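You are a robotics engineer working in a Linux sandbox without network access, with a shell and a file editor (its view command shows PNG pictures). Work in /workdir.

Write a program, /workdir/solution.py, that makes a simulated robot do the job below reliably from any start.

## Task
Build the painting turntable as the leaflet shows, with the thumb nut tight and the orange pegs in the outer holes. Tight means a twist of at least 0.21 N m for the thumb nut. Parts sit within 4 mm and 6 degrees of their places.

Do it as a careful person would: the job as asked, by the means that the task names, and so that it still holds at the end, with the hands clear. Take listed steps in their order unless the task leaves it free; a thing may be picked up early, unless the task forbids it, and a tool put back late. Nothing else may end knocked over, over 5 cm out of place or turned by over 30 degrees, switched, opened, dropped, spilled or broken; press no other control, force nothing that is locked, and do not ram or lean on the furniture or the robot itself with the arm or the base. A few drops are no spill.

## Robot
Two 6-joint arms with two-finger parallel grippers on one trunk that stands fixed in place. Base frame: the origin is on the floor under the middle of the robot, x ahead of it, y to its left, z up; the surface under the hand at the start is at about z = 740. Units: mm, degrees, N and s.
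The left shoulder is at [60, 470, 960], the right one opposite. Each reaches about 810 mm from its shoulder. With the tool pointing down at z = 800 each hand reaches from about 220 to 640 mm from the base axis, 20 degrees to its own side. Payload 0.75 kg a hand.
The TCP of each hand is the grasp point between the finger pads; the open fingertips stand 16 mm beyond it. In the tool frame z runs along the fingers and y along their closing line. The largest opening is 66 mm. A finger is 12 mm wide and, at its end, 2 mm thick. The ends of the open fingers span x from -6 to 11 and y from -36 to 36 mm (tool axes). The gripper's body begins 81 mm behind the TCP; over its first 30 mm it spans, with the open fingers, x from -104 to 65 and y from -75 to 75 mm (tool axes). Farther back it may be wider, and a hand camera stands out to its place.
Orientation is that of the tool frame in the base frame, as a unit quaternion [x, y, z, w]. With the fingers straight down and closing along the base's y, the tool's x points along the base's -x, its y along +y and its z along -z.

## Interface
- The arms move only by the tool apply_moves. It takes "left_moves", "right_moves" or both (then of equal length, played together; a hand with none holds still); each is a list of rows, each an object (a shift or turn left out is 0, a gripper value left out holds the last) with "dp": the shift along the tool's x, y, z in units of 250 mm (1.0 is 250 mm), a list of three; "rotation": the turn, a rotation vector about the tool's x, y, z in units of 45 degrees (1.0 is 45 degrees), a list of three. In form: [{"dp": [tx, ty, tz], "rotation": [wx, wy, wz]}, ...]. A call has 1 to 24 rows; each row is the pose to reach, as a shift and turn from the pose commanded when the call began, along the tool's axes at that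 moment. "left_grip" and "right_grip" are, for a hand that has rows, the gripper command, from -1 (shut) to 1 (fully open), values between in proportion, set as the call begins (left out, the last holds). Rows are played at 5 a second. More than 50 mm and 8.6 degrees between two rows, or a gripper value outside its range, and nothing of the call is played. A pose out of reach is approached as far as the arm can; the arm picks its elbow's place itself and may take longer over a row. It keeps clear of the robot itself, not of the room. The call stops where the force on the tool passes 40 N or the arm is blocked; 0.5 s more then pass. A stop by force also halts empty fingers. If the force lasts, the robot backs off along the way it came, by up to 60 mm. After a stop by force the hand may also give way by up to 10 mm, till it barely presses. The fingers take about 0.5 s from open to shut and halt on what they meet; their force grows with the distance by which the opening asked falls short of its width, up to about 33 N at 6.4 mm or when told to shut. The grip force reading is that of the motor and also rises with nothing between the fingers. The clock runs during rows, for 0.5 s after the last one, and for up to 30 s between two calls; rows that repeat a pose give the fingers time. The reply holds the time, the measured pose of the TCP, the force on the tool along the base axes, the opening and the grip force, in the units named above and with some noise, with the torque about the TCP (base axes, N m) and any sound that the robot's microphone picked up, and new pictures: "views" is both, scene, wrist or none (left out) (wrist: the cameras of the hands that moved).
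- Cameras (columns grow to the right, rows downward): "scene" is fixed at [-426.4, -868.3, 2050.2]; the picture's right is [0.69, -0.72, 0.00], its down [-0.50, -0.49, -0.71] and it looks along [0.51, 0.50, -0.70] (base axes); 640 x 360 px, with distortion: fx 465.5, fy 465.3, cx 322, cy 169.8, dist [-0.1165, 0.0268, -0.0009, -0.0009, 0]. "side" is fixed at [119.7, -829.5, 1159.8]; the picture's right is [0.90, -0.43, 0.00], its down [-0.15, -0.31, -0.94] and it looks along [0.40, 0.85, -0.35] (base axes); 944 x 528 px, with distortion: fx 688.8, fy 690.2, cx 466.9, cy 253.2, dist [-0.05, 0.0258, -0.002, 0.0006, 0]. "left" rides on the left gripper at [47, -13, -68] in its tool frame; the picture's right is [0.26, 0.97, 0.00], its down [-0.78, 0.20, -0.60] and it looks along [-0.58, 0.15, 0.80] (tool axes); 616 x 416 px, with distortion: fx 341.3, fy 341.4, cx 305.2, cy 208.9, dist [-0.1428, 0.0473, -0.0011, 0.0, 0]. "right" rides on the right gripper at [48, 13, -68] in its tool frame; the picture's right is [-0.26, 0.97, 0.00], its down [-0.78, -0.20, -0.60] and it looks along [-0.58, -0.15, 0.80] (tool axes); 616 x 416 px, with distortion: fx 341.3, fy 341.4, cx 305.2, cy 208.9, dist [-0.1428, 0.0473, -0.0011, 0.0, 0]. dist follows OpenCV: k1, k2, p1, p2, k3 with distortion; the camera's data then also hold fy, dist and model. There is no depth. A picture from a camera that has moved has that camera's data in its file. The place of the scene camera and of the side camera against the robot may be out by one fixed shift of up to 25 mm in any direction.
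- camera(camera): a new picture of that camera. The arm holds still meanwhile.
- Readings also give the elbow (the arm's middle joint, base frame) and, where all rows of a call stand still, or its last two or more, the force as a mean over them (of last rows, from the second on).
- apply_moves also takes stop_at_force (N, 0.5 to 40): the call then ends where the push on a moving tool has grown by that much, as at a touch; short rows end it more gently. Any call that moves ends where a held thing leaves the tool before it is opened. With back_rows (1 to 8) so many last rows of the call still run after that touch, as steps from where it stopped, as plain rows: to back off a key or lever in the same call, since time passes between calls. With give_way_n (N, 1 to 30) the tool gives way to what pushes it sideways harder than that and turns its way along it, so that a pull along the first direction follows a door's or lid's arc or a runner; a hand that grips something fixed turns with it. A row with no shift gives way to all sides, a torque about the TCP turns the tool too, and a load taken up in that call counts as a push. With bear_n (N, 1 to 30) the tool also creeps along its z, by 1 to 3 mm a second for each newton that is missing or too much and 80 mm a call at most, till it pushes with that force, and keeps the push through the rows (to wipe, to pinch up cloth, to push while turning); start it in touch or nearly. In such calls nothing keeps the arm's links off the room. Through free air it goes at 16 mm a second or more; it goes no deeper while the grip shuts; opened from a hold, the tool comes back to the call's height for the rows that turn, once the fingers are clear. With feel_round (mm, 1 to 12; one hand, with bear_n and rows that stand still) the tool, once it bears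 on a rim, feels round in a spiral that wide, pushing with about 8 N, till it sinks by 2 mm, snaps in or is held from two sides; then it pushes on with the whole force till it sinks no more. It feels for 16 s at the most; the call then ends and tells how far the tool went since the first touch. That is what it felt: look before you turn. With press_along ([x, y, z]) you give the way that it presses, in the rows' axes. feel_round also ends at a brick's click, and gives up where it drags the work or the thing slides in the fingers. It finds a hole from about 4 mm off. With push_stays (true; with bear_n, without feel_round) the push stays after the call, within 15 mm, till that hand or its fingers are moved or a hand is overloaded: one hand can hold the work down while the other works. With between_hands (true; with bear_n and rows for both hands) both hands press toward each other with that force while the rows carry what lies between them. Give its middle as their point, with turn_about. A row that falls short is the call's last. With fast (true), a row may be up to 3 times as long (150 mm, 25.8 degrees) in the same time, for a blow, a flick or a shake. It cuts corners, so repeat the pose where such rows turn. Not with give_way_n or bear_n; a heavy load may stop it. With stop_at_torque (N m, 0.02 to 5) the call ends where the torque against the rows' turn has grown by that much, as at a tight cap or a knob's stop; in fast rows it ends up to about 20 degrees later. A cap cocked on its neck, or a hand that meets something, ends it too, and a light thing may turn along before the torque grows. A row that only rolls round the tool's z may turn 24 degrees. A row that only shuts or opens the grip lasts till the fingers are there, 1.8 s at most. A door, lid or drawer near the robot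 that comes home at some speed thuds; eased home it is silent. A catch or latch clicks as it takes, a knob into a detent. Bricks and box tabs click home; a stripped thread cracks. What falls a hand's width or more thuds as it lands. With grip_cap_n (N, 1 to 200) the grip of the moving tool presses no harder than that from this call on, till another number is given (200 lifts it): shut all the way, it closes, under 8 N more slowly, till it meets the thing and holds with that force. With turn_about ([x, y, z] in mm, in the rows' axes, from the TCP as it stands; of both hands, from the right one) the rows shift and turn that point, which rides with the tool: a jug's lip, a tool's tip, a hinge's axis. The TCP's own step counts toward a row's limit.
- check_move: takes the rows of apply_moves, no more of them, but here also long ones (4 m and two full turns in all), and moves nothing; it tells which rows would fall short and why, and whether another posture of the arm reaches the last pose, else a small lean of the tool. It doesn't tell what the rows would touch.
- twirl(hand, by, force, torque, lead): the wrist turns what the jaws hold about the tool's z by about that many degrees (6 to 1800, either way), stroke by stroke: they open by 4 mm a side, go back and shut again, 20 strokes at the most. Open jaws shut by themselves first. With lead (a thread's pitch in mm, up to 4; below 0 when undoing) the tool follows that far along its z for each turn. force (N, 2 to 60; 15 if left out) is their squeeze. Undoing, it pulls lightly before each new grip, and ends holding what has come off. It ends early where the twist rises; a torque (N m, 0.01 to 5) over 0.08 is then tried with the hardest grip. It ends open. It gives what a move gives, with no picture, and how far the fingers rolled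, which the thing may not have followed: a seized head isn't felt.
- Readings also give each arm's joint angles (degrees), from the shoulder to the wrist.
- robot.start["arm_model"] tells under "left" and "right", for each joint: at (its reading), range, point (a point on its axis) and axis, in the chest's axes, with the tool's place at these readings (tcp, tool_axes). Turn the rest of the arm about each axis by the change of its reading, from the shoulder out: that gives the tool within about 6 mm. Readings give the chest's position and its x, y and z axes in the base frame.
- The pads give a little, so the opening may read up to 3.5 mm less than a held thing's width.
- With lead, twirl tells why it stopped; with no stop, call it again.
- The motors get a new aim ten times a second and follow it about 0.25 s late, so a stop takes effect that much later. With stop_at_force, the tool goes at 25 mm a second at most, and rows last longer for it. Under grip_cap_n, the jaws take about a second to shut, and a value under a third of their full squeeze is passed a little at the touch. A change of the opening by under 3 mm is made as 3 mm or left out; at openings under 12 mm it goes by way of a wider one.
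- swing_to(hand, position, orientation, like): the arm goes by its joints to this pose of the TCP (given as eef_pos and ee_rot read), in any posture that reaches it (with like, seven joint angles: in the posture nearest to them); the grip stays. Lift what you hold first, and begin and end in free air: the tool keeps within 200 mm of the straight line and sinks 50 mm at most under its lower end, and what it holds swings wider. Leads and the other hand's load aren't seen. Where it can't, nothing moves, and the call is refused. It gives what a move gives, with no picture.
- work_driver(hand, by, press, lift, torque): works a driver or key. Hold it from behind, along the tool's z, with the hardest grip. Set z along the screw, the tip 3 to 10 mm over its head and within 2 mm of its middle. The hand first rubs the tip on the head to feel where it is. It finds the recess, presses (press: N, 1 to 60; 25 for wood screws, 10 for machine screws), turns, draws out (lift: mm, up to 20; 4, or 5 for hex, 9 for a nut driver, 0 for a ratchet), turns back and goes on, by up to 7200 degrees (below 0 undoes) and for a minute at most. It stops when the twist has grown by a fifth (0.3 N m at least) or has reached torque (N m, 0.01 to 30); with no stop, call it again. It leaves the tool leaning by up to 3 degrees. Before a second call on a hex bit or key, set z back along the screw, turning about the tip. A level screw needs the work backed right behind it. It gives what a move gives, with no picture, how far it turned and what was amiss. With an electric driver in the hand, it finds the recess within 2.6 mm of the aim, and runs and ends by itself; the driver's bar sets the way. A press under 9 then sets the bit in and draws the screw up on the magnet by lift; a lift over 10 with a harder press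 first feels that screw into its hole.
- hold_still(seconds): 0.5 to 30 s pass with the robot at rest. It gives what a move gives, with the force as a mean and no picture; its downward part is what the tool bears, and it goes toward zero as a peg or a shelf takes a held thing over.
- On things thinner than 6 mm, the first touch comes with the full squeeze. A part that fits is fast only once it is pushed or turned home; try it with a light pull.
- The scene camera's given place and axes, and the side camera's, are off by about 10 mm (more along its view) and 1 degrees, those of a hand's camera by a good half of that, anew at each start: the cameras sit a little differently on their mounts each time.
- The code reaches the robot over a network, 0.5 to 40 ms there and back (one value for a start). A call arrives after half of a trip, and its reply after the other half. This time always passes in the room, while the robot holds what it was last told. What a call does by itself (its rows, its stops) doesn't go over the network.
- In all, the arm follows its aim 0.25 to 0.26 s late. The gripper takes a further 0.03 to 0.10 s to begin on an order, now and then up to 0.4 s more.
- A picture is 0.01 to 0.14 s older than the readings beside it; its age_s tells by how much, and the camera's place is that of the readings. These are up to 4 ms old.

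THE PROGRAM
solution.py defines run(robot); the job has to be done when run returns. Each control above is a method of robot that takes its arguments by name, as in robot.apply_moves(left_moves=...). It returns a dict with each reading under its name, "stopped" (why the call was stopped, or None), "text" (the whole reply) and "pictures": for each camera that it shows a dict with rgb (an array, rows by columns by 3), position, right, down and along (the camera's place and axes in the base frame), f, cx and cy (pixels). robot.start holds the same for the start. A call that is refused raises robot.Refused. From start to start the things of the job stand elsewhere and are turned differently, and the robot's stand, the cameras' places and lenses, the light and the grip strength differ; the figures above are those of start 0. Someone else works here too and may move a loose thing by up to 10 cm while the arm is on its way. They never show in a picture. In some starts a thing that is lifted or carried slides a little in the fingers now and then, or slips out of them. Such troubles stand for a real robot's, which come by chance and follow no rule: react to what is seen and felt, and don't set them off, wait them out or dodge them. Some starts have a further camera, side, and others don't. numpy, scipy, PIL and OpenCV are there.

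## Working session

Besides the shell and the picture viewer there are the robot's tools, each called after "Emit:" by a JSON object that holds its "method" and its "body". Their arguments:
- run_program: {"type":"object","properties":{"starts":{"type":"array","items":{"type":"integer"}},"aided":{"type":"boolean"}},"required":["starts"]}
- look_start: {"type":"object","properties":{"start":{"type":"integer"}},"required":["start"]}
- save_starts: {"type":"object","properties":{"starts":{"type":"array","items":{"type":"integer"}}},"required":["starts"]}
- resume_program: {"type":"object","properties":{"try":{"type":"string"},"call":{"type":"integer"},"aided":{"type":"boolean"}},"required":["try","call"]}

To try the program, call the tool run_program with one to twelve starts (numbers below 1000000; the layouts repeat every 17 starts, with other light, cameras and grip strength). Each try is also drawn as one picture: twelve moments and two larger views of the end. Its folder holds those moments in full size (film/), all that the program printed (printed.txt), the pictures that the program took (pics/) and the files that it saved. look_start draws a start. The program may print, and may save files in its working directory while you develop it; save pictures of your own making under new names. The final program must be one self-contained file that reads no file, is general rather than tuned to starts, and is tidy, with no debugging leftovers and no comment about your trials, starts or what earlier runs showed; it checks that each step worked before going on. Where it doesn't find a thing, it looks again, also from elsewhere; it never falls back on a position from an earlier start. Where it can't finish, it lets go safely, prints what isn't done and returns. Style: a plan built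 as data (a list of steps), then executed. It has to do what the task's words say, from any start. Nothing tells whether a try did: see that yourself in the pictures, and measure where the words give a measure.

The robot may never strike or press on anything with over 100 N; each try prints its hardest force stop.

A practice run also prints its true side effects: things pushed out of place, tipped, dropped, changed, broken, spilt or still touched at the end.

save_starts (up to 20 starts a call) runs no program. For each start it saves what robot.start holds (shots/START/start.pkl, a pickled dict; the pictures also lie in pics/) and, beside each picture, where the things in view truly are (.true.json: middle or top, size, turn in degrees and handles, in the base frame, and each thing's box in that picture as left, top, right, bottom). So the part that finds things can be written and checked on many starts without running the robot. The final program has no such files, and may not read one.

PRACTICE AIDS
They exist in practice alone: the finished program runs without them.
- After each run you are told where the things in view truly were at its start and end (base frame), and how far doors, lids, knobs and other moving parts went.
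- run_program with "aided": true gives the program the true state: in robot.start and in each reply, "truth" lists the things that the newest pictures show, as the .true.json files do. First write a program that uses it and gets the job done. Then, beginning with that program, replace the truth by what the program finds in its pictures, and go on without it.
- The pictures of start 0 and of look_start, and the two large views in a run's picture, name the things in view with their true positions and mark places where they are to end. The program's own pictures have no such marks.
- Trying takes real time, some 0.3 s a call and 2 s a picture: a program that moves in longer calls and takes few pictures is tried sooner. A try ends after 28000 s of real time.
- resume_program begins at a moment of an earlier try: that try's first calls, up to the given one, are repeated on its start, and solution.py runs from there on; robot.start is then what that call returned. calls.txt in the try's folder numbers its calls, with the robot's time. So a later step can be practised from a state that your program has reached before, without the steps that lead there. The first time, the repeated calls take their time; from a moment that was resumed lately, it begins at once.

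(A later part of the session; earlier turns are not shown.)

```bash
cd /workdir && cat src/c_shapes.py src/d_picture.py
```

```text
# ---------------------------------------------------------------- shapes

MOST_FACES = 18
FAR = 30.0


def solid(corners):
    """The face planes of a convex body, padded to one length."""
    planes = np.unique(ConvexHull(corners).equations.round(5), axis=0)
    return planes[np.arange(MOST_FACES) % len(planes)]


def cuboid(xs, ys, zs):
    return np.array(list(itertools.product(xs, ys, zs)), float)


def ring(radius, z, count, x=0.0, y=0.0):
    angles = np.arange(count) * 2 * np.pi / count
    return np.c_[x + radius * np.cos(angles), y + radius * np.sin(angles), np.full(count, z)]


def distance_to(solids, points):
    """For each point, about how far it lies outside the nearest of the solids."""
    return (solids[..., :3] @ points.T + solids[..., 3:]).max(1).min(0)


class Shape:
    """A rigid thing: convex solids, edges that a camera sees, and coloured spots."""

    def __init__(self, name, colour=None, spacing=2.0):
        self.name, self.colour, self.spacing = name, colour, spacing
        self.solids = np.zeros((0, MOST_FACES, 4))
        self.skin = np.zeros((0, 3))
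        self.edges = np.zeros((0, 7))
        self.spots = np.zeros((0, 3))
        self.drums = []

    def body(self, corners):
        self.solids = np.r_[self.solids, [solid(corners)]]
        self.skin = np.r_[self.skin, corners]

    def samples(self, a, b, weight):
        a, b = np.array(a, float), np.array(b, float)
        count = max(1, round(norm(b - a) / self.spacing))
        points = a + (b - a) * (np.arange(count)[:, None] + 0.5) / count
        return np.c_[points, np.tile(np.r_[unit(b - a), weight], (count, 1))]

    def line(self, a, b, weight=1.0):
        self.edges = np.r_[self.edges, self.samples(a, b, weight)]

    def loop(self, corners, weight=1.0):
        for a, b in zip(corners, np.roll(corners, -1, 0)):
            self.line(a, b, weight)

    def rectangle(self, xs, ys, z, weight=1.0):
        self.loop(cuboid(xs, ys, [z])[[0, 1, 3, 2]], weight)

    def circle(self, radius, z, x=0.0, y=0.0, weight=1.0):
        count = max(10, round(2 * np.pi * radius / self.spacing))
        tangents = np.cross(UP, ring(1, 0, count))
        self.edges = np.r_[self.edges, np.c_[ring(radius, z, count, x, y), tangents,
                                             np.full(count, weight)]]

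    def block(self, xs, ys, zs, top=1.0, sides=0.5, bottom=0.5):
        self.body(cuboid(xs, ys, zs))
        self.rectangle(xs, ys, zs[1], top)
        self.rectangle(xs, ys, zs[0], bottom)
        for x, y in itertools.product(xs, ys):
            self.line((x, y, zs[0]), (x, y, zs[1]), sides)

    def drum(self, radius, zs, top=1.0, sides=1.0, bottom=1.0):
        self.body(np.r_[ring(radius, zs[0], 16), ring(radius, zs[1], 16)])
        self.circle(radius, zs[1], weight=top)
        self.circle(radius, zs[0], weight=bottom)
        self.drums.append((radius, zs, sides))

    def paint(self, *points):
        self.spots = np.vstack([self.spots, *points])

    def join(self, other, pose):
        self.solids = np.r_[self.solids, other.solids_at(pose)]
        self.skin = np.r_[self.skin, put(pose, other.skin)]
        points, directions, weights = np.split(other.edges, [3, 6], 1)
        self.edges = np.r_[self.edges, np.c_[put(pose, points), directions @ pose[:3, :3].T, weights]]

    def outline(self, eye):
        """The edge samples as seen from the eye: point, direction and weight."""
        edges = [self.edges]
        for radius, zs, weight in self.drums:
            if norm(eye[:2]) > 1.5 * radius:
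                half = np.degrees(np.arccos(radius / norm(eye[:2])))
                for angle in bearing_of(eye) + np.array([half, -half]):
                    ends = put(turn('z', angle), cuboid([radius], [0], zs))
                    edges.append(self.samples(*ends, weight))
        edges = np.vstack(edges)
        return edges[edges[:, 6] > 0]

    @property
    def size(self):
        return np.ptp(self.skin[:, :2], axis=0).max()

    def solids_at(self, pose):
        return self.solids @ inv(pose)

    def points_at(self, pose):
        return put(pose, np.r_[self.skin, self.edges[:, :3]])

    def gap_to(self, points):
        """How near these points, given in its own axes, come to it; FAR at the most."""
        near = np.all((points > self.skin.min(0) - FAR) & (points < self.skin.max(0) + FAR), axis=1)
        return min(distance_to(self.solids, points[near]).min(), FAR) if near.any() else FAR


BASE_HEIGHT, SOCKETS, PIN_HEIGHT, PIN_WIDTH = 28.0, 100.0, 29.0, 9.8
BEARING_HEIGHT, HUB_BODY, HUB_HEIGHT = 9.0, 26.0, 48.0
ARM_HEIGHT, ARM_WIDTH, OUTER_HOLE = 12.0, 22.0, 72.0
PEG_PIN, PEG_COLLAR, PEG_HEIGHT = 10.0, 16.0, 33.0
NUT_HEIGHT, NUT_WIDTH = 16.0, 31.0
POST_HEIGHT = 96.0
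PANEL_HALF, PANEL_HEIGHT = 94.0, 80.0
STRIP_HEIGHT = 17.0


def base_shape():
    """Its origin is the middle of the top face; the other parts' is at the bottom."""
    shape = Shape('base', 'grey', 5.0)
    shape.block((-120, 120), (-120, 120), (-BASE_HEIGHT, 0), sides=0, bottom=0.2)
    for x, y in itertools.product((-SOCKETS, SOCKETS), repeat=2):
        shape.rectangle((x - 12, x + 12), (y - 12, y + 12), 0)
    shape.spacing = 2.0
    shape.drum(PIN_WIDTH / 2, (0, PIN_HEIGHT - 3), top=0, bottom=0.5)
    return shape


def bearing_shape():
    shape = Shape('bearing', 'red')
    shape.drum(15, (0, 9), top=0.5, sides=0.2, bottom=0.2)
    shape.circle(12.5, 9)
    shape.circle(8, 9)
    shape.paint(ring(10.3, 9, 20))
    return shape


def hub_shape():
    shape = Shape('hub', 'grey', 2.5)
    shape.drum(29, (0, HUB_BODY), sides=0.2, bottom=0.2)
    shape.spacing = 2.0
    shape.drum(4, (HUB_BODY, HUB_HEIGHT), top=0.3, sides=0.7, bottom=0.5)
    for x, y in itertools.product((-16, 16), repeat=2):
        shape.block((x - 4, x + 4), (y - 4, y + 4), (HUB_BODY, HUB_BODY + 8), 0.6, 0.6, 0.6)
    shape.paint(ring(26, HUB_BODY, 20), ring(12, HUB_BODY, 8))
    return shape


def cross_arm_shape():
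    """With its notch up."""
    shape = Shape('cross arm', 'wood', 3.0)
    for sign in (-1, 1):
        xs = sorted((sign * 11.3, sign * 85))
        shape.block(xs, (-11, 11), (0, ARM_HEIGHT), top=0, sides=0.4, bottom=0)
        shape.line((sign * 11.3, -11, ARM_HEIGHT), (sign * 11.3, 11, ARM_HEIGHT), 0.6)
        for z in (0, ARM_HEIGHT):
            shape.line((sign * 85, -11, z), (sign * 85, 11, z))
            for x, radius in itertools.product((46, OUTER_HOLE), (3.2, 4.6)):
                sunk = (4.6 - radius) * (1 if z == 0 else -1)
                shape.circle(radius, z + sunk, sign * x, weight=0.5)
            shape.paint(cuboid(sign * np.array([18, 28, 36, 55, 63, 81]), (-7, 7), [z]))
        shape.line((-85, sign * 11, 0), (85, sign * 11, 0))
        for y in (-11, 11):
            shape.line((xs[0], y, ARM_HEIGHT), (xs[1], y, ARM_HEIGHT))
    shape.block((-11.3, 11.3), (-11, 11), (0, 6), top=0.4, sides=0, bottom=0)
    shape.circle(4.6, 0)
    shape.circle(4.6, 6, weight=0.6)
    return shape


def nut_shape():
    shape = Shape('thumb nut', 'black')
    rims = [put(turn('z', 15), ring(16.1, z, 12)) for z in (2.6, NUT_HEIGHT)]
    shape.body(np.vstack(rims))
    shape.body(np.r_[ring(8, 0, 8), ring(8, 2.6, 8)])
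    shape.drums.append((15.9, (2.6, NUT_HEIGHT), 0.5))
    for rim, weight in zip(rims, (0.7, 1.0)):
        shape.loop(rim, weight)
    shape.circle(4.2, NUT_HEIGHT, weight=0.7)
    shape.paint(ring(11, NUT_HEIGHT, 14), ring(15.6, 9, 12))
    return shape


def peg_shape():
    shape = Shape('peg', 'orange', 1.5)
    shape.drum(2.9, (0, PEG_PIN), top=0, sides=0.7, bottom=0.3)
    shape.drum(9, (PEG_PIN, PEG_COLLAR), top=0.7)
    shape.drum(6.5, (PEG_COLLAR, PEG_HEIGHT), bottom=0.3)
    shape.paint(ring(4, PEG_HEIGHT, 6), ring(9, 13, 10), ring(7.7, PEG_COLLAR, 8),
                ring(6.5, 21, 8), ring(6.5, 29, 8))
    return shape


def strip_shape():
    shape = Shape('peg strip', 'wood', 4.0)
    shape.block((-95, 95), (-20, 20), (0, STRIP_HEIGHT))
    for x in (-67.5, -22.5, 22.5, 67.5):
        shape.circle(3.6, STRIP_HEIGHT, x, weight=0.5)
    shape.paint(cuboid(np.linspace(-88, 88, 9), (-15, 15), [STRIP_HEIGHT]))
    return shape


def post_shape():
    shape = Shape('post', 'grey', 1.8)
    shape.body(cuboid((-10, 10), (-10, 10), (0, POST_HEIGHT)))
    side = [(10, -10, 0), (10, -2.4, 0), (5, -2.4, 0), (5, 2.4, 0), (10, 2.4, 0)]
    section = np.vstack([put(turn('z', angle), side) for angle in (0, 90, 180, 270)])
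    shape.loop(section + UP * POST_HEIGHT)
    shape.loop(section, 0.6)
    shape.spacing = 5.0
    for x, y, _ in section[np.abs(section).max(1) > 9]:
        shape.line((x, y, 0), (x, y, POST_HEIGHT), 0.7)
    shape.paint(*[cuboid((-r, r), (-r, r), (0, POST_HEIGHT)) for r in (2, 5, 8)])
    return shape


def panel_shape():
    shape = Shape('panel', 'blue', 4.0)
    half = np.array([(PANEL_HALF - 4, 0, 0), (PANEL_HALF, 0, 4), (PANEL_HALF, 0, PANEL_HEIGHT - 4),
                     (PANEL_HALF - 4, 0, PANEL_HEIGHT)])
    faces = [np.r_[half, half[::-1] * (-1, 1, 1)] + (0, y, 0) for y in (-1.5, 1.5)]
    shape.body(np.vstack(faces))
    for face in faces:
        for a, b, weight in zip(face, np.roll(face, -1, 0), (1, 0.7, 1, 1, 1, 0.7, 1, 0.3)):
            shape.line(a, b, weight)
    shape.spacing = 1.5
    for a, b in zip(*faces):
        shape.line(a, b)
    shape.paint(cuboid(np.linspace(-88, 88, 9), (-1.5, 1.5), (20, 50, 75)))
    return shape


def leaflet_shape():
    """Its origin is the middle of the sheet's lower edge."""
    shape = Shape('leaflet', 'grey', 8.0)
    foot, top = cuboid([0], (-210, 210), [0]), cuboid([148.5], (210, -210), [257.2])
    shape.loop(np.r_[foot, top])
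    shape.body(np.r_[foot, top, top * (1, 1, 0)])
    return shape


def block_shape(name, xs, ys, zs, spacing):
    shape = Shape(name, spacing=spacing)
    shape.block(xs, ys, zs)
    return shape


def finger_pieces(width, side):
    """The corners of the convex pieces of one finger, in the tool's axes."""
    sections = [((-1.7, 8.3), (-0.2, 1.3), 15.8), ((-9.2, 12.7), (1.8, 10.4), -5),
                ((-20.2, 18.8), (4.5, 23.5), -34), ((-29.2, 28.8), (6, 30), -50),
                ((-22, 22), (6, 30), -76)]
    slices = [cuboid(xs, side * (np.array(ys) + width / 2), [z]) for xs, ys, z in sections]
    return [np.r_[a, b] for a, b in zip(slices, slices[1:])]


def fingertips_shape(width):
    shape = Shape('fingertips', spacing=1.2)
    for side in (-1, 1):
        outline = np.array([(-12.6, 2.9, -14.8), (-1.6, -0.2, 16), (8.3, -0.2, 16),
                            (8.3, 1.2, 16), (12.5, 10.3, -4.8)])
        outline[:, 1] = side * (outline[:, 1] + width / 2)
        for a, b, weight in zip(outline, outline[1:], (0.3, 2.0, 0.0, 0.6)):
            shape.line(a, b, weight)
    return shape


@lru_cache(None)
def hand_shape(width):
    """The fingers, the rail, both camera housings and the wrist."""
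    shape = Shape('hand', spacing=7.0)
    pieces = finger_pieces(width, -1) + finger_pieces(width, 1)
    pieces += [cuboid((-24, 24), (-77, 77), (-100, -76)), cuboid((20, 65), (-24, 24), (-95, -72)),
               cuboid((-118, -40), (-26, 26), (-140, -97)), cuboid((-40, 40), (-40, 40), (-230, -100))]
    for corners in pieces:
        shape.body(corners)
        for i, j in itertools.combinations(range(8), 2):
            if i ^ j in (1, 2, 4):
                shape.line(corners[i], corners[j])
    return shape


BASE, BEARING, HUB, CROSS_ARM = base_shape(), bearing_shape(), hub_shape(), cross_arm_shape()
NUT, PEG, STRIP, POST, PANEL = nut_shape(), peg_shape(), strip_shape(), post_shape(), panel_shape()
LEAFLET = leaflet_shape()
RACK = block_shape('rack', (-72, 72), (-73, 73), (0, 28), 12.0)
STAND = block_shape('robot stand', (-300, 178), (-700, 700), (0, 98), 500.0)
NO_SOLIDS = np.zeros((0, MOST_FACES, 4))


# ---------------------------------------------------------------- pictures

COLOUR_MIX = np.array([[0.33, 0.34, 0.33], [0.8, -0.8, 0.0], [0.0, -0.6, 0.6]], np.float32)

# The ranges of log(red / green), log(blue / green) and brightness, against the base's white.
COLOURS = {
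    'red': ((0.6, 9), (-0.45, 0.3), (0.2, 9)),
    'orange': ((0.5, 9), (-9, -0.4), (0.15, 9)),
    'wood': ((0.05, 0.58), (-9, -0.17), (0.2, 9)),
    'grey': ((-0.1, 0.12), (-0.08, 0.2), (0.2, 9)),
    'black': ((-0.16, 0.3), (-0.3, 0.4), (-1, 0.33)),
    'blue': ((-9, -0.05), (0.18, 9), (0.0, 9)),
}


def camera_pose(picture):
    u, _, v = np.linalg.svd(np.array([picture['right'], picture['down'], picture['along']]).T)
    pose = shift(*picture['position'])
    pose[:3, :3] = u @ v
    return pose


def sample(image, pixels):
    """The image at these pixels, given as rows by columns by 2; 0 outside it."""
    pixels = np.asarray(pixels, np.float32)
    return cv2.remap(image, pixels[..., 0], pixels[..., 1], cv2.INTER_LINEAR)


def cover(mask, pixels):
    """Clears the convex patch of a mask that these pixels span."""
    cv2.fillConvexPoly(mask, cv2.convexHull(np.clip(pixels, -9999, 9999).round().astype(np.int32)), 0)


class Picture:
    """A picture of a hand camera, with the arm's state when it was taken."""

    def __init__(self, arm):
        data = arm.reply['pictures'][arm.side]
        self.arm, self.joints, self.width = arm, arm.joints.copy(), arm.width
        self.rgb = np.ascontiguousarray(data['rgb'])
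        self.focal = np.array([data['f'], data.get('fy', data['f'])])
        self.centre = np.array([data['cx'], data['cy']])
        self.distortion = data.get('dist', np.zeros(5))
        self.place()

    def place(self, hide_fingers=True):
        """Sets the camera's pose and the fingers' mask from the calibration."""
        self.tool = self.arm.pose_at(self.joints)
        self.pose = self.tool @ self.arm.mount
        Picture.grain.cache_clear()
        free = np.ones(self.rgb.shape[:2], np.uint8)
        if hide_fingers:
            for side in (-1, 1):
                for corners in finger_pieces(self.width, side)[:3]:
                    cover(free, self.project(put(self.tool, corners), reach=1.1))
        self.free = cv2.erode(free, np.ones((5, 5)), borderValue=0)

    def project(self, points, reach=2.0):
        local = (points - at(self.pose)) @ self.pose[:3, :3]
        flat = local[..., :2] / np.maximum(local[..., 2:], 3.0)
        x, y = flat[..., 0], flat[..., 1]
        k1, k2, p1, p2, _ = self.distortion
        r = np.minimum(x * x + y * y, reach)
        skew = np.stack([2 * p1 * x * y + p2 * (r + 2 * x * x),
                         2 * p2 * x * y + p1 * (r + 2 * y * y)], -1)
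        flat = flat * (1 + k1 * r + k2 * r * r)[..., None] + skew * (r < reach)[..., None]
        return flat * self.focal + self.centre

    def scale(self, point):
        """Pixels to the mm at this point."""
        return self.focal[0] / max(norm(point - at(self.pose)), 30.0)

    def in_view(self, points):
        return sample(self.free, self.project(points)[None])[0] > 0

    def unblocked(self, points, solids):
        """Whether the camera's ray to each point misses all the solids."""
        if not len(solids):
            return np.ones(len(points), bool)
        eye = at(self.pose)
        outside = (solids[..., :3] @ eye + solids[..., 3] + 0.3)[..., None]
        slope = solids[..., :3] @ (points - eye).T
        share = -outside / np.where(np.abs(slope) < 1e-9, 1e-9, slope)
        enters = np.where(slope < 0, share, 0).max(1)
        leaves = np.where(slope >= 0, share, 1).min(1)
        return ~((enters > 0) & (enters < np.minimum(leaves, 1))).any(0)

    @lru_cache(6)
    def mixed(self):
        return cv2.GaussianBlur(self.rgb.astype(np.float32) @ COLOUR_MIX.T, (0, 0), 0.6)

    @lru_cache(16)
    def grain(self, blur):
        """How clear an edge is at each pixel, times (cos, sin) of twice its direction."""
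        if blur:
            return cv2.GaussianBlur(self.grain(0), (0, 0), blur) * np.float32(0.8 + 0.4 * blur)
        level = 8 * (self.mixed()[..., :1] + 25)
        gx, gy = cv2.Sobel(self.mixed(), -1, 1, 0) / level, cv2.Sobel(self.mixed(), -1, 0, 1) / level
        total = np.ones(3, np.float32)
        xx, yy, xy = (gx * gx) @ total, (gy * gy) @ total, (gx * gy) @ total
        return np.dstack([xx - yy, 2 * xy]) * (self.free / (xx + yy + 0.05 ** 2))[..., None]

    @lru_cache(24)
    def colour(self, name):
        """How well each pixel has the named colour, from 0 to 1."""
        smooth = cv2.GaussianBlur(self.rgb, (0, 0), 0.8)
        red, green, blue = cv2.split(smooth / self.arm.white.astype(np.float32) + 0.02)
        measures = np.log(red / green), np.log(blue / green), np.maximum(np.maximum(red, green), blue)
        share = self.free.astype(np.float32)
        for values, (low, high), soft in zip(measures, COLOURS[name], (0.08, 0.08, 0.1)):
            share *= np.clip(0.5 + np.minimum(values - low, high - values) / soft, 0, 1)
        if name == 'grey':
            share[smooth.min(2) > 235] = 1
        return share

    def edge_near(self, pixels, normals, reach):
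        """How far along each normal the best edge lies, and whether there is one."""
        steps = np.arange(-reach - 1.5, reach + 1.6, 0.5)
        lines = pixels[:, None] + steps[:, None] * normals[:, None]
        along = normals[:, None, ::-1] * (1, -1)
        profile = sum(sample(self.mixed(), lines + k * along) for k in (-1, 0, 1)) / 3
        change = norm(profile[:, 4:] - profile[:, :-4], axis=2)
        clear = (change / (profile[:, 2:-2, 0] + 25))[:, 1:-1]
        before, here, after = change[:, :-2], change[:, 1:-1], change[:, 2:]
        peak = (here >= before) & (here > after) & (here > 5) & (clear > 0.06)
        peak &= sample(self.free, lines[:, 3:-3]) > 0
        steps = steps[3:-3]
        merit = peak * np.sqrt(np.minimum(clear, 0.6)) * np.exp(-(steps / reach) ** 2)
        best = np.arange(len(pixels)), merit.argmax(1)
        bend = np.minimum(before[best] - 2 * here[best] + after[best], -1e-6)
        return steps[best[1]] + 0.25 * (before[best] - after[best]) / bend, merit[best] > 0


class Sight:
    """What one picture can show of a shape at a pose, and how that shifts with the pose."""

    def __init__(self, picture, shape, pose, others=NO_SOLIDS):
        self.picture, self.shape = picture, shape
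        edges = shape.outline(put(inv(pose), at(picture.pose)))
        points = put(pose, np.r_[edges[:, :3], shape.spots])
        seen = picture.unblocked(points, shape.solids_at(pose))
        self.whole = edges[seen[:len(edges)], 6].sum()
        seen &= picture.in_view(points)
        if seen.any():
            seen[seen] = picture.unblocked(points[seen], others)
        self.edges, self.spots = edges[seen[:len(edges)]], shape.spots[seen[len(edges):]]
        self.weights = self.edges[:, 6]

    def trace(self, points, pose, pivot):
        """The points' pixels, and their change with a small step in the pivot's axes."""
        points = put(pose, points)
        moved = self.picture.project(points + 0.1 * np.r_[[[0, 0, 0]], pivot[:3, :3].T][:, None])
        slopes = (moved[1:] - moved[0]).transpose(1, 2, 0) / 0.1
        turns = np.radians(np.cross(put(inv(pivot), points)[:, None], slopes))
        return moved[0], np.concatenate([slopes, turns], 2)

    def trace_edges(self, pose, pivot):
        pixels, slopes = self.trace(self.edges[:, :3], pose, pivot)
        along = np.einsum('nij,nj->ni', slopes[..., :3], self.edges[:, 3:6] @ (inv(pivot) @ pose)[:3, :3].T)
        return pixels, unit(along[:, ::-1] * (1, -1)), slopes

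    def sharpness(self, pose, frame):
        """How well a shift in the frame's xz plane would show, in its worst direction."""
        if len(self.edges) < 5:
            return 0.0
        _, normals, slopes = self.trace_edges(pose, frame)
        rows = np.einsum('ni,nij->nj', normals, slopes)[:, [0, 2]]
        return np.linalg.eigvalsh((rows.T * self.weights) @ rows)[0]


@dataclass
class Fit:
    pose: np.ndarray
    match: float          # the share of the visible edges that were found where expected
    seen: float           # the share of the edges that the best picture could show
    tint: float           # how well the spots have the shape's colour
    certainty: np.ndarray  # the information matrix of a step in the pivot's axes

    def good(self, match=0.5, seen=0.2, tint=0.4):
        return self.match >= match and self.seen >= seen and self.tint >= tint

    def sure(self, seen):
        """Enough for a thing that is expected there; glare may hide its colour."""
        return self.good(0.45, seen, 0.25) or self.good(0.6, seen, 0.0)


def grid(**halves):
    """Steps on a grid; each named axis has its half range and spacing."""
    axes = [spread(*halves[name]) if name in halves else [0.0]
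            for name in ('x', 'y', 'z', 'rx', 'ry', 'rz')]
    return np.array(list(itertools.product(*axes)))


def seek(shape, poses, pictures, steps, fineness, others=NO_SOLIDS, pivot=None):
    """The best of the poses, each tried with all the small steps, and its score."""
    best = -np.inf, poses[0]
    for pose in poses:
        frame = shift(*at(pose)) if pivot is None else pivot
        lines, spots, weight, count = np.zeros(len(steps)), np.zeros(len(steps)), 15.0, 3.0
        for picture in pictures:
            sight = Sight(picture, shape, pose, others)
            if len(sight.edges) < 5:
                continue
            blur = 2.0 ** np.clip(round(np.log2(0.6 * fineness * picture.scale(at(pose)))), 0, 3)
            pixels, normals, slopes = sight.trace_edges(pose, frame)
            wanted = np.c_[normals[:, 0] ** 2 - normals[:, 1] ** 2, 2 * normals.prod(1)]
            grain = sample(picture.grain(blur), pixels + np.tensordot(steps, slopes, (1, 2)))
            lines += np.minimum((grain * wanted).sum(2), 0.8) @ sight.weights
            weight += sight.weights.sum()
            if len(sight.spots):
                pixels, slopes = sight.trace(sight.spots, pose, frame)
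                spots += sample(picture.colour(shape.colour),
                                pixels + np.tensordot(steps, slopes, (1, 2))).sum(1)
                count += len(pixels)
        scores = lines / weight + 0.5 * spots / count
        if scores.max() > best[0]:
            best = scores.max(), frame @ motion(steps[scores.argmax()]) @ inv(frame) @ pose
    return best[1], best[0]


def refine(views, pose, doubt, others=NO_SOLIDS, pivot=None, reach=2.0):
    """Draws a pose onto the edges in the views, which are pairs of picture and shape.

    doubt is how far the pose may be out along and about the pivot's axes; reach is
    how far, in mm, the edges are first looked for.
    """
    pivot = shift(*at(pose)) if pivot is None else pivot
    prior, step, start = np.diag(1 / np.square(doubt)), np.zeros(6), pose
    for share in (1.0, 0.7, 0.5, 0.3, 0.0, 0.0):
        if share in (1.0, 0.3):
            sights = [Sight(picture, shape, pose, others) for picture, shape in views]
            sights = [sight for sight in sights if len(sight.edges) >= 5]
        if not sights:
            return Fit(start, 0.0, 0.0, 0.0, np.zeros((6, 6)))
        found = []
        for sight in sights:
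            pixels, normals, slopes = sight.trace_edges(pose, pivot)
            span = round(max(2.0, share * reach * sight.picture.scale(at(pivot))))
            offsets, there = sight.picture.edge_near(pixels, normals, span)
            found.append(np.c_[np.einsum('ni,nij->nj', normals, slopes), offsets,
                               there * sight.weights, np.full(len(pixels), 0.4 * span)])
        rows, offsets, weights, width = np.split(np.vstack(found), [6, 7, 8], 1)
        change = np.zeros(6)
        for _ in range(4):
            misses = offsets - rows @ change[:, None]
            weighted = rows * weights / (1 + (misses / width) ** 2) ** 2
            certainty = weighted.T @ rows
            change = np.linalg.solve(certainty + prior, weighted.T @ offsets[:, 0] - prior @ step)
        step += change
        pose = pivot @ motion(step) @ inv(pivot) @ start
    tints = [sample(s.picture.colour(s.shape.colour), s.picture.project(put(pose, s.spots))[None])[0]
             for s in sights if len(s.spots)]
    return Fit(pose, weights[np.abs(misses) < 1.2].sum() / sum(s.weights.sum() for s in sights),
               max(s.weights.sum() / s.whole for s in sights),
               np.concatenate(tints).mean() if tints else 1.0, certainty)
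```

```bash
cd /workdir && cat src/e_calibration.py src/f_finding.py
```

```text
# ---------------------------------------------------------------- calibration

def carried(pose):
    """Takes a small step in a frame at this pose to the same step in the outer axes."""
    turned = pose[:3, :3]
    lever = np.radians(np.cross(at(pose), turned.T).T)
    return np.block([[turned, lever], [np.zeros((3, 3)), turned]])


class Calibration:
    """Finds each arm's joint offsets, camera mount and footing from the fingers and the base."""

    ARM_DOUBT = [1.2, 1.0, 1.0, 2.5, 2.5, 2.5] + [7.0, 7.0, 7.0, 0.8, 0.8, 0.8] + [1.0, 2.0, 0.6, 0.3, 0.35, 0.01]
    BASE_DOUBT = [60.0, 60.0, 2.0, 6.0]
    STRAY = np.array([0.35, 0.35, 0.35, 0.06, 0.06, 0.06])

    def __init__(self, arms):
        self.arms = arms
        self.given = [arm.mount.copy() for arm in arms]
        self.doubts = np.tile(self.ARM_DOUBT, len(arms))
        self.values = np.zeros(len(self.doubts))
        self.places = []
        self.sightings = {}

    def new_place(self, pose):
        """The base stands somewhere else from now on."""
        self.places.append(level(pose, TABLE + BASE_HEIGHT))
        self.values = np.r_[self.values, np.zeros(4)]
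        self.doubts = np.r_[self.doubts, self.BASE_DOUBT]

    def base(self, place=-1, values=None):
        values = (self.values if values is None else values)[len(self.ARM_DOUBT) * len(self.arms):].reshape(-1, 4)
        return shift(*values[place, :3]) @ self.places[place] @ turn('z', values[place, 3])

    def note(self, key, picture, place, fit, stray):
        """Keeps where the camera was against the base (or the fingers: place None)."""
        to_camera = carried(inv(picture.pose) @ fit.pose)
        spread_ = to_camera @ inv(fit.certainty + 1e-3 * np.eye(6)) @ to_camera.T
        weight = np.linalg.cholesky(inv(spread_ + np.diag(stray ** 2))).T
        self.sightings[key] = (self.arms.index(picture.arm), picture.joints, place,
                               inv(picture.pose) @ fit.pose, weight)

    def see_fingers(self, pictures):
        arm = pictures[0].arm
        for picture in pictures:
            picture.place(hide_fingers=False)
            picture.pose = arm.mount.copy()
        pose = np.eye(4)
        if arm.side not in self.sightings:
            shape, first = fingertips_shape(pictures[0].width), pictures[:1]
            for half, fineness in ((21.0, 1.5), (3.0, 0.5)):
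                steps = grid(x=(half, fineness), y=(half, fineness))
                depths = [shift(z=z) @ pose for z in spread(half, 2 * fineness)]
                pose, _ = seek(shape, depths, first, steps, fineness, pivot=np.eye(4))
        views = [(picture, fingertips_shape(picture.width)) for picture in pictures]
        fit = refine(views, pose, [3, 3, 3, 1, 0.5, 1.5], pivot=pose, reach=1.5)
        if fit.match > 0.5:
            self.note(arm.side, pictures[0], None, fit, np.array([0.15, 0.15, 0.15, 0.2, 0.2, 0.1]))
            self.solve()
        for picture in pictures:
            picture.place()
        return fit.match > 0.5

    def see_base(self, picture, swing):
        """Fits the base, which may seem to be out by this many degrees."""
        picture.place()
        pose = self.base()
        while swing > 0.5:
            fineness = max(swing / 12, 0.2)
            steps = grid(rx=(swing, fineness), ry=(swing, fineness))
            middle = shift(*at(pose))
            depths = [between(middle, shift(*at(picture.pose)), share) @ inv(middle) @ pose @ turn('z', yaw)
                      for share in spread(swing / 250, 0.02) for yaw in spread(swing / 2, 2.0)]
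            pose, _ = seek(BASE, depths, [picture], steps, 5 * fineness, pivot=picture.pose)
            doubt = [10, 10, 10, swing / 2, swing / 2, swing / 2]
            pose = refine([(picture, BASE)], pose, doubt, pivot=pose, reach=10 * fineness).pose
            swing /= 4
        fit = refine([(picture, BASE)], pose, [5, 5, 5, 2, 2, 2], pivot=pose, reach=2.5)
        self.sightings.pop(tuple(picture.joints), None)
        if fit.good(0.6, 0.25):
            self.note(tuple(picture.joints), picture, len(self.places) - 1, fit, self.STRAY)
            self.solve()
        return fit

    def agrees(self, picture):
        misses = dict(zip(self.sightings, self.misses(self.values)))
        return norm(misses.get(tuple(picture.joints), np.inf)) < 6.5

    def see_white(self, pictures):
        points = put(self.base(), cuboid(spread(75, 30), spread(75, 30), [0]))
        colours = [sample(picture.rgb, picture.project(points[picture.in_view(points)])[None])[0]
                   for picture in pictures if picture.in_view(points).any()]
        colours = np.vstack(colours).astype(float)
        colours = colours[colours.max(1) <= np.percentile(colours.max(1), 40)]
        pictures[0].arm.white = colours.mean(0) * 1.05

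    def settings(self, values):
        """For each arm its joints' offsets, its camera's mount and its footing."""
        for arm, given, own in zip(self.arms, self.given, np.split(values, [18, 36])):
            yield own[:6], given @ motion(own[6:12]), shift(*arm.shoulder) @ motion(own[12:]) @ shift(*-arm.shoulder)

    def misses(self, values):
        result, settings = [], list(self.settings(values))
        for index, joints, place, seen, weight in self.sightings.values():
            offsets, camera, footing = settings[index]
            if place is not None:
                tool = footing @ self.arms[index].chain(joints + offsets)[-1]
                camera = inv(self.base(place, values)) @ tool @ camera
            result.append(weight @ step_of(seen @ camera))
        return np.array(result)

    def solve(self):
        for _ in range(2):
            misses = self.misses(self.values)
            slopes = np.stack([(self.misses(self.values + 0.01 * nudge) - misses) / 0.01
                               for nudge in np.eye(len(self.values))], 2)
            change = np.zeros(len(self.values))
            for tolerance in (1e6, 100, 30, 10, 4, 4):
                trust = 1 / (1 + np.square(misses + slopes @ change).mean(1) / tolerance)
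                normal = np.einsum('n,nij,nik->jk', trust, slopes, slopes) + np.diag(self.doubts ** -2)
                pull = np.einsum('n,nij,ni->j', trust, slopes, misses) + self.values / self.doubts ** 2
                change = -np.linalg.solve(normal, pull)
            self.values = self.values + change
        for arm, setting in zip(self.arms, self.settings(self.values)):
            arm.offsets, arm.mount, arm.footing = setting


# ---------------------------------------------------------------- the parts

def turns(period, step):
    return [turn('z', angle) for angle in np.arange(0, period, step)]


@dataclass(eq=False)
class Kind:
    """How parts of one kind are found and held."""
    shape: Shape
    count: int
    side: str          # the arm on whose side they lie
    top: float         # the height at which their colour shows from above
    patch: tuple       # the length and width of that patch
    stances: list      # the ways in which one may rest on the table under the patch
    alike: list = ()   # the turns after which it is the same
    grips: list = ()   # its width between the fingers, and where their tips come down to, facing along y
    far_grips: list = ()   # further ones, good enough to draw it nearer
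    holes: tuple = ()  # where along its x it can be raked nearer with the fingertips
    feet: tuple = ((0, 0, 0),)   # the points that must enter its seat


AS_IS = [np.eye(4)]
ROUND = turns(360, 15)
FLIPPED = shift(z=ARM_HEIGHT) @ turn('x', 180)
PEG_LYING = shift(z=8.9) @ turn('y', 98.5) @ shift(z=-PEG_HEIGHT / 2)

STRIPS = Kind(STRIP, 1, 'right', STRIP_HEIGHT, (190, 40), AS_IS)
CROSS_ARMS = Kind(CROSS_ARM, 2, 'right', ARM_HEIGHT, (170, 22), AS_IS + [FLIPPED], turns(360, 180),
                  [(ARM_WIDTH, side @ shift(-34, 0, 2.5)) for side in AS_IS + [FLIPPED]],
                  [(ARM_WIDTH, side @ shift(-60, 0, 2.5)) for side in AS_IS + [FLIPPED]], (-OUTER_HOLE, OUTER_HOLE))
HUBS = Kind(HUB, 1, 'right', HUB_BODY, (58, 58), turns(90, 10), turns(360, 90),
            [(58, yaw @ shift(z=10)) for yaw in turns(90, 15)],
            [(8, yaw @ shift(z=HUB_BODY + 10)) for yaw in turns(90, 15)])
BEARINGS = Kind(BEARING, 1, 'right', 9, (25, 25), AS_IS, ROUND, [(30, shift(z=1.5))], holes=(0,))
NUTS = Kind(NUT, 1, 'right', NUT_HEIGHT, (31, 31), turns(30, 10), turns(360, 30),
            [(NUT_WIDTH, shift(-TIP[0], 0, 4))], holes=(0,))
PEGS = Kind(PEG, 4, 'right', 20, (18, 18), AS_IS + [shift(z=7)] + [yaw @ PEG_LYING for yaw in turns(360, 20)],
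            ROUND, [(13, shift(z=PEG_COLLAR + 4.5))])
PANELS = Kind(PANEL, 4, 'left', 8 + PANEL_HEIGHT, (188, 5), [shift(z=8)], turns(360, 180),
              [(3, shift(z=PANEL_HEIGHT - 22))], feet=((-92, 0, 0), (92, 0, 0)))
POSTS = Kind(POST, 4, 'left', POST_HEIGHT, (20, 20), turns(90, 10), turns(360, 90),
             [(20, shift(z=POST_HEIGHT - 25))],
             [(20 * np.abs(yaw[0]).sum(), yaw @ shift(z=POST_HEIGHT - 15)) for yaw in turns(90, 15)])
KINDS = {kind.shape: kind for kind in (STRIPS, CROSS_ARMS, HUBS, BEARINGS, NUTS, PEGS, PANELS, POSTS)}
TURNING = (HUB, CROSS_ARM, NUT, PEG)


@dataclass(eq=False)
class Thing:
    shape: Shape
    pose: np.ndarray
    fitted: bool = False

    @property
    def kind(self):
        return KINDS[self.shape]

    @property
    def middle(self):
        return put(self.pose, (self.shape.skin.min(0) + self.shape.skin.max(0)) / 2)


def joined(things):
    """Several things as one, in the axes of the first."""
    shape = Shape('joined')
    for thing in things:
        shape.join(thing.shape, inv(things[0].pose) @ thing.pose)
    return Thing(shape, things[0].pose)


class Bench:
    """What is known to stand on the table."""

    def __init__(self):
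        self.base = Thing(BASE, shift(550, 0, TABLE + BASE_HEIGHT), fitted=True)
        self.things = [self.base, Thing(STAND, shift(z=TABLE))]

    def loose(self, shape):
        return [thing for thing in self.things if thing.shape is shape and not thing.fitted]

    def fitted(self, shape):
        """In the order in which they were fitted."""
        return [thing for thing in self.things if thing.shape is shape and thing.fitted]

    def add_fitted(self, thing, pose):
        self.things.remove(thing)
        self.things.append(thing)
        thing.pose, thing.fitted = pose, True

    def move_base(self, pose):
        change = pose @ inv(self.base.pose)
        for thing in self.things:
            if thing.fitted:
                thing.pose = change @ thing.pose

    def spin(self, degrees):
        """The hub has turned, with all that it carries."""
        change = self.base.pose @ turn('z', degrees) @ inv(self.base.pose)
        for thing in self.turning():
            thing.pose = change @ thing.pose

    def turning(self):
        return [thing for shape in TURNING for thing in self.fitted(shape)]

    def standing(self):
        return [self.base] + self.fitted(POST)

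    def solids(self, *without):
        """All that can hide a thing from a camera."""
        return np.vstack([NO_SOLIDS] + [thing.shape.solids_at(thing.pose) for thing in self.things
                                        if thing not in without and thing.shape not in (RACK, STAND)])

    def clearance(self, shape, pose, without=(), further=()):
        """How near a shape at this pose comes to the things on the table."""
        gap = FAR
        for thing in [*self.things, *further]:
            if thing not in without:
                relative = inv(thing.pose) @ pose
                gap = min(gap, thing.shape.gap_to(shape.points_at(relative)),
                          shape.gap_to(thing.shape.points_at(inv(relative))))
        return gap


# ---------------------------------------------------------------- finding things

CELL = 2.0
AREAS = {'right': ((200, 840), (-560, 170)), 'left': ((200, 860), (90, 560))}


def patch_filter(patch, yaw):
    """Answers to a patch of this size and turn that stands out from its surroundings."""
    offsets = np.arange(-(patch[0] // 4) - 6, patch[0] // 4 + 7) * CELL
    x, y, _ = np.abs(put(turn('z', -yaw), cuboid(offsets, offsets, [0]))).T
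    outside = np.hypot(x, y) - patch[0] / 2
    if patch[0] != patch[1]:
        outside = np.maximum(x - patch[0] / 2, y - patch[1] / 2)
    inner, rim = outside <= 0, (outside > 2) & (outside < 10)
    return np.float32(inner / inner.sum() - rim / rim.sum()).reshape(len(offsets), -1)


def candidates(kind, pictures, known):
    """The likeliest places of a kind, from its colour as seen from above."""
    xs, ys = [np.arange(*span, CELL) for span in AREAS[kind.side]]
    points = np.dstack(np.meshgrid(xs, ys, [TABLE + kind.top], indexing='ij'))
    total, weight = 0.0, 0.05
    for picture in pictures:
        unexplained = np.ones_like(picture.free)
        for thing in known:
            if thing.shape.colour == kind.shape.colour and thing.shape is not kind.shape:
                cover(unexplained, picture.project(thing.shape.points_at(thing.pose)))
        pixels = picture.project(points)
        sharpness = (300 / norm(points - at(picture.pose), axis=2)) ** 4
        sharpness *= sample(cv2.erode(unexplained, np.ones((5, 5))), pixels)
        total = total + sharpness * sample(picture.colour(kind.shape.colour), pixels)
        weight = weight + sharpness * sample(picture.free, pixels)
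    plan = np.float32(total / weight)
    yaws = [0] if kind.patch[0] == kind.patch[1] else np.arange(0, 180, min(4, kind.patch[1] / 2))
    best, best_yaw = np.full(plan.shape, -1.0), np.zeros(plan.shape)
    for yaw in yaws:
        answer = cv2.filter2D(plan, -1, patch_filter(kind.patch, yaw))
        best_yaw[answer > best] = yaw
        best = np.maximum(best, answer)
    for _ in range(kind.count + 4):
        cell = np.unravel_index(best.argmax(), best.shape)
        if best[cell] < 0.1:
            return
        place = shift(*points[cell][:2], TABLE) @ turn('z', best_yaw[cell])
        local = np.abs(put(inv(place), points))
        best[(local[..., 0] < kind.patch[0] / 2 + 8) & (local[..., 1] < kind.patch[1] / 2 + 8)] = -1
        yield place


def best_views(shape, pose, pictures, others, count=4):
    def worth(picture):
        sight = Sight(picture, shape, pose, others)
        return sight.weights.sum() / max(sight.whole, 1) * picture.scale(at(pose))
    return sorted(pictures, key=worth, reverse=True)[:count]


RESTING = [3, 3, 1, 0.01, 0.01, 5]


def examine(shape, stances, pictures, others, half, swing=4.0, doubt=RESTING):
    """The best fit of a resting thing within half mm and swing degrees of one of the stances."""
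    def steps(pose, half, swing, fineness):
        if shape in (BEARING, PEG) and abs(pose[2, 2]) > 0.9:
            swing = 0.0
        return grid(x=(half, fineness), y=(half, fineness), rz=(swing, 100 / shape.size * fineness))

    pictures = best_views(shape, stances[0], pictures, others)
    rough = sorted((seek(shape, [pose], pictures, steps(pose, half, swing, 2.0), 2.0, others)
                    for pose in stances), key=lambda found: -found[1])
    fits = []
    for pose, score in rough[:3]:
        if score > 0.8 * rough[0][1] or not fits:
            pose, _ = seek(shape, [pose], pictures, steps(pose, 3, 500 / shape.size, 1.0), 1.0, others)
            fits.append(refine([(picture, shape) for picture in pictures], pose, doubt, others, reach=1.5))
    return max(fits, key=lambda fit: (fit.match + 0.3 * fit.tint) * min(1, fit.seen / 0.4))


def find(kind, pictures, bench):
    """Adds the missing parts of a kind to the bench; returns places that may hide more."""
    doubtful = []
    for place in candidates(kind, pictures, bench.things):
        known = [thing for thing in bench.things if thing.shape is kind.shape]
        if len(known) == kind.count:
            break
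        spot = at(place) + UP * (kind.top - 2)
        if any(thing.shape.gap_to(put(inv(thing.pose), [spot])) < 6 for thing in known):
            continue
        others = bench.solids()
        stances = [place @ stance for stance in kind.stances]
        stances = [pose for pose in stances if distance_to(others, Thing(kind.shape, pose).middle[None]) > 0]
        if stances:
            swing = 4.0 if kind.patch[0] != kind.patch[1] else 0.0
            fit = examine(kind.shape, stances, pictures, others, 8.0, swing)
            fit.pose[2, 3] = min(stances, key=lambda pose: norm((pose - fit.pose)[2] * (9, 9, 9, 1)))[2, 3]
            thing = Thing(kind.shape, fit.pose)
            note('  find', kind.shape.name, fit)  # dbg
            if fit.good(0.56, 0.3, 0.3) and all(norm(thing.middle - other.middle) > 14 for other in known):
                bench.things.append(thing)
            elif fit.tint > 0.3:
                doubtful.append((fit.match + 0.3 * fit.tint, spot))
    return [spot for _, spot in sorted(doubtful, key=lambda entry: -entry[0])]


def find_leaflet(pictures, bench):
    middle = shift(165, 0, 6 - BASE_HEIGHT) @ bench.base.pose
    pictures = best_views(LEAFLET, middle, pictures, bench.solids(), 6)
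    pose, _ = seek(LEAFLET, [shift(y=y) @ middle for y in spread(100, 50)], pictures,
                   grid(x=(48, 4), y=(28, 4), rz=(9, 1.5)), 4.0, bench.solids())
    return refine([(picture, LEAFLET) for picture in pictures], pose, [5, 5, 1, 0.01, 1, 3],
                  bench.solids(), reach=5.0)
```

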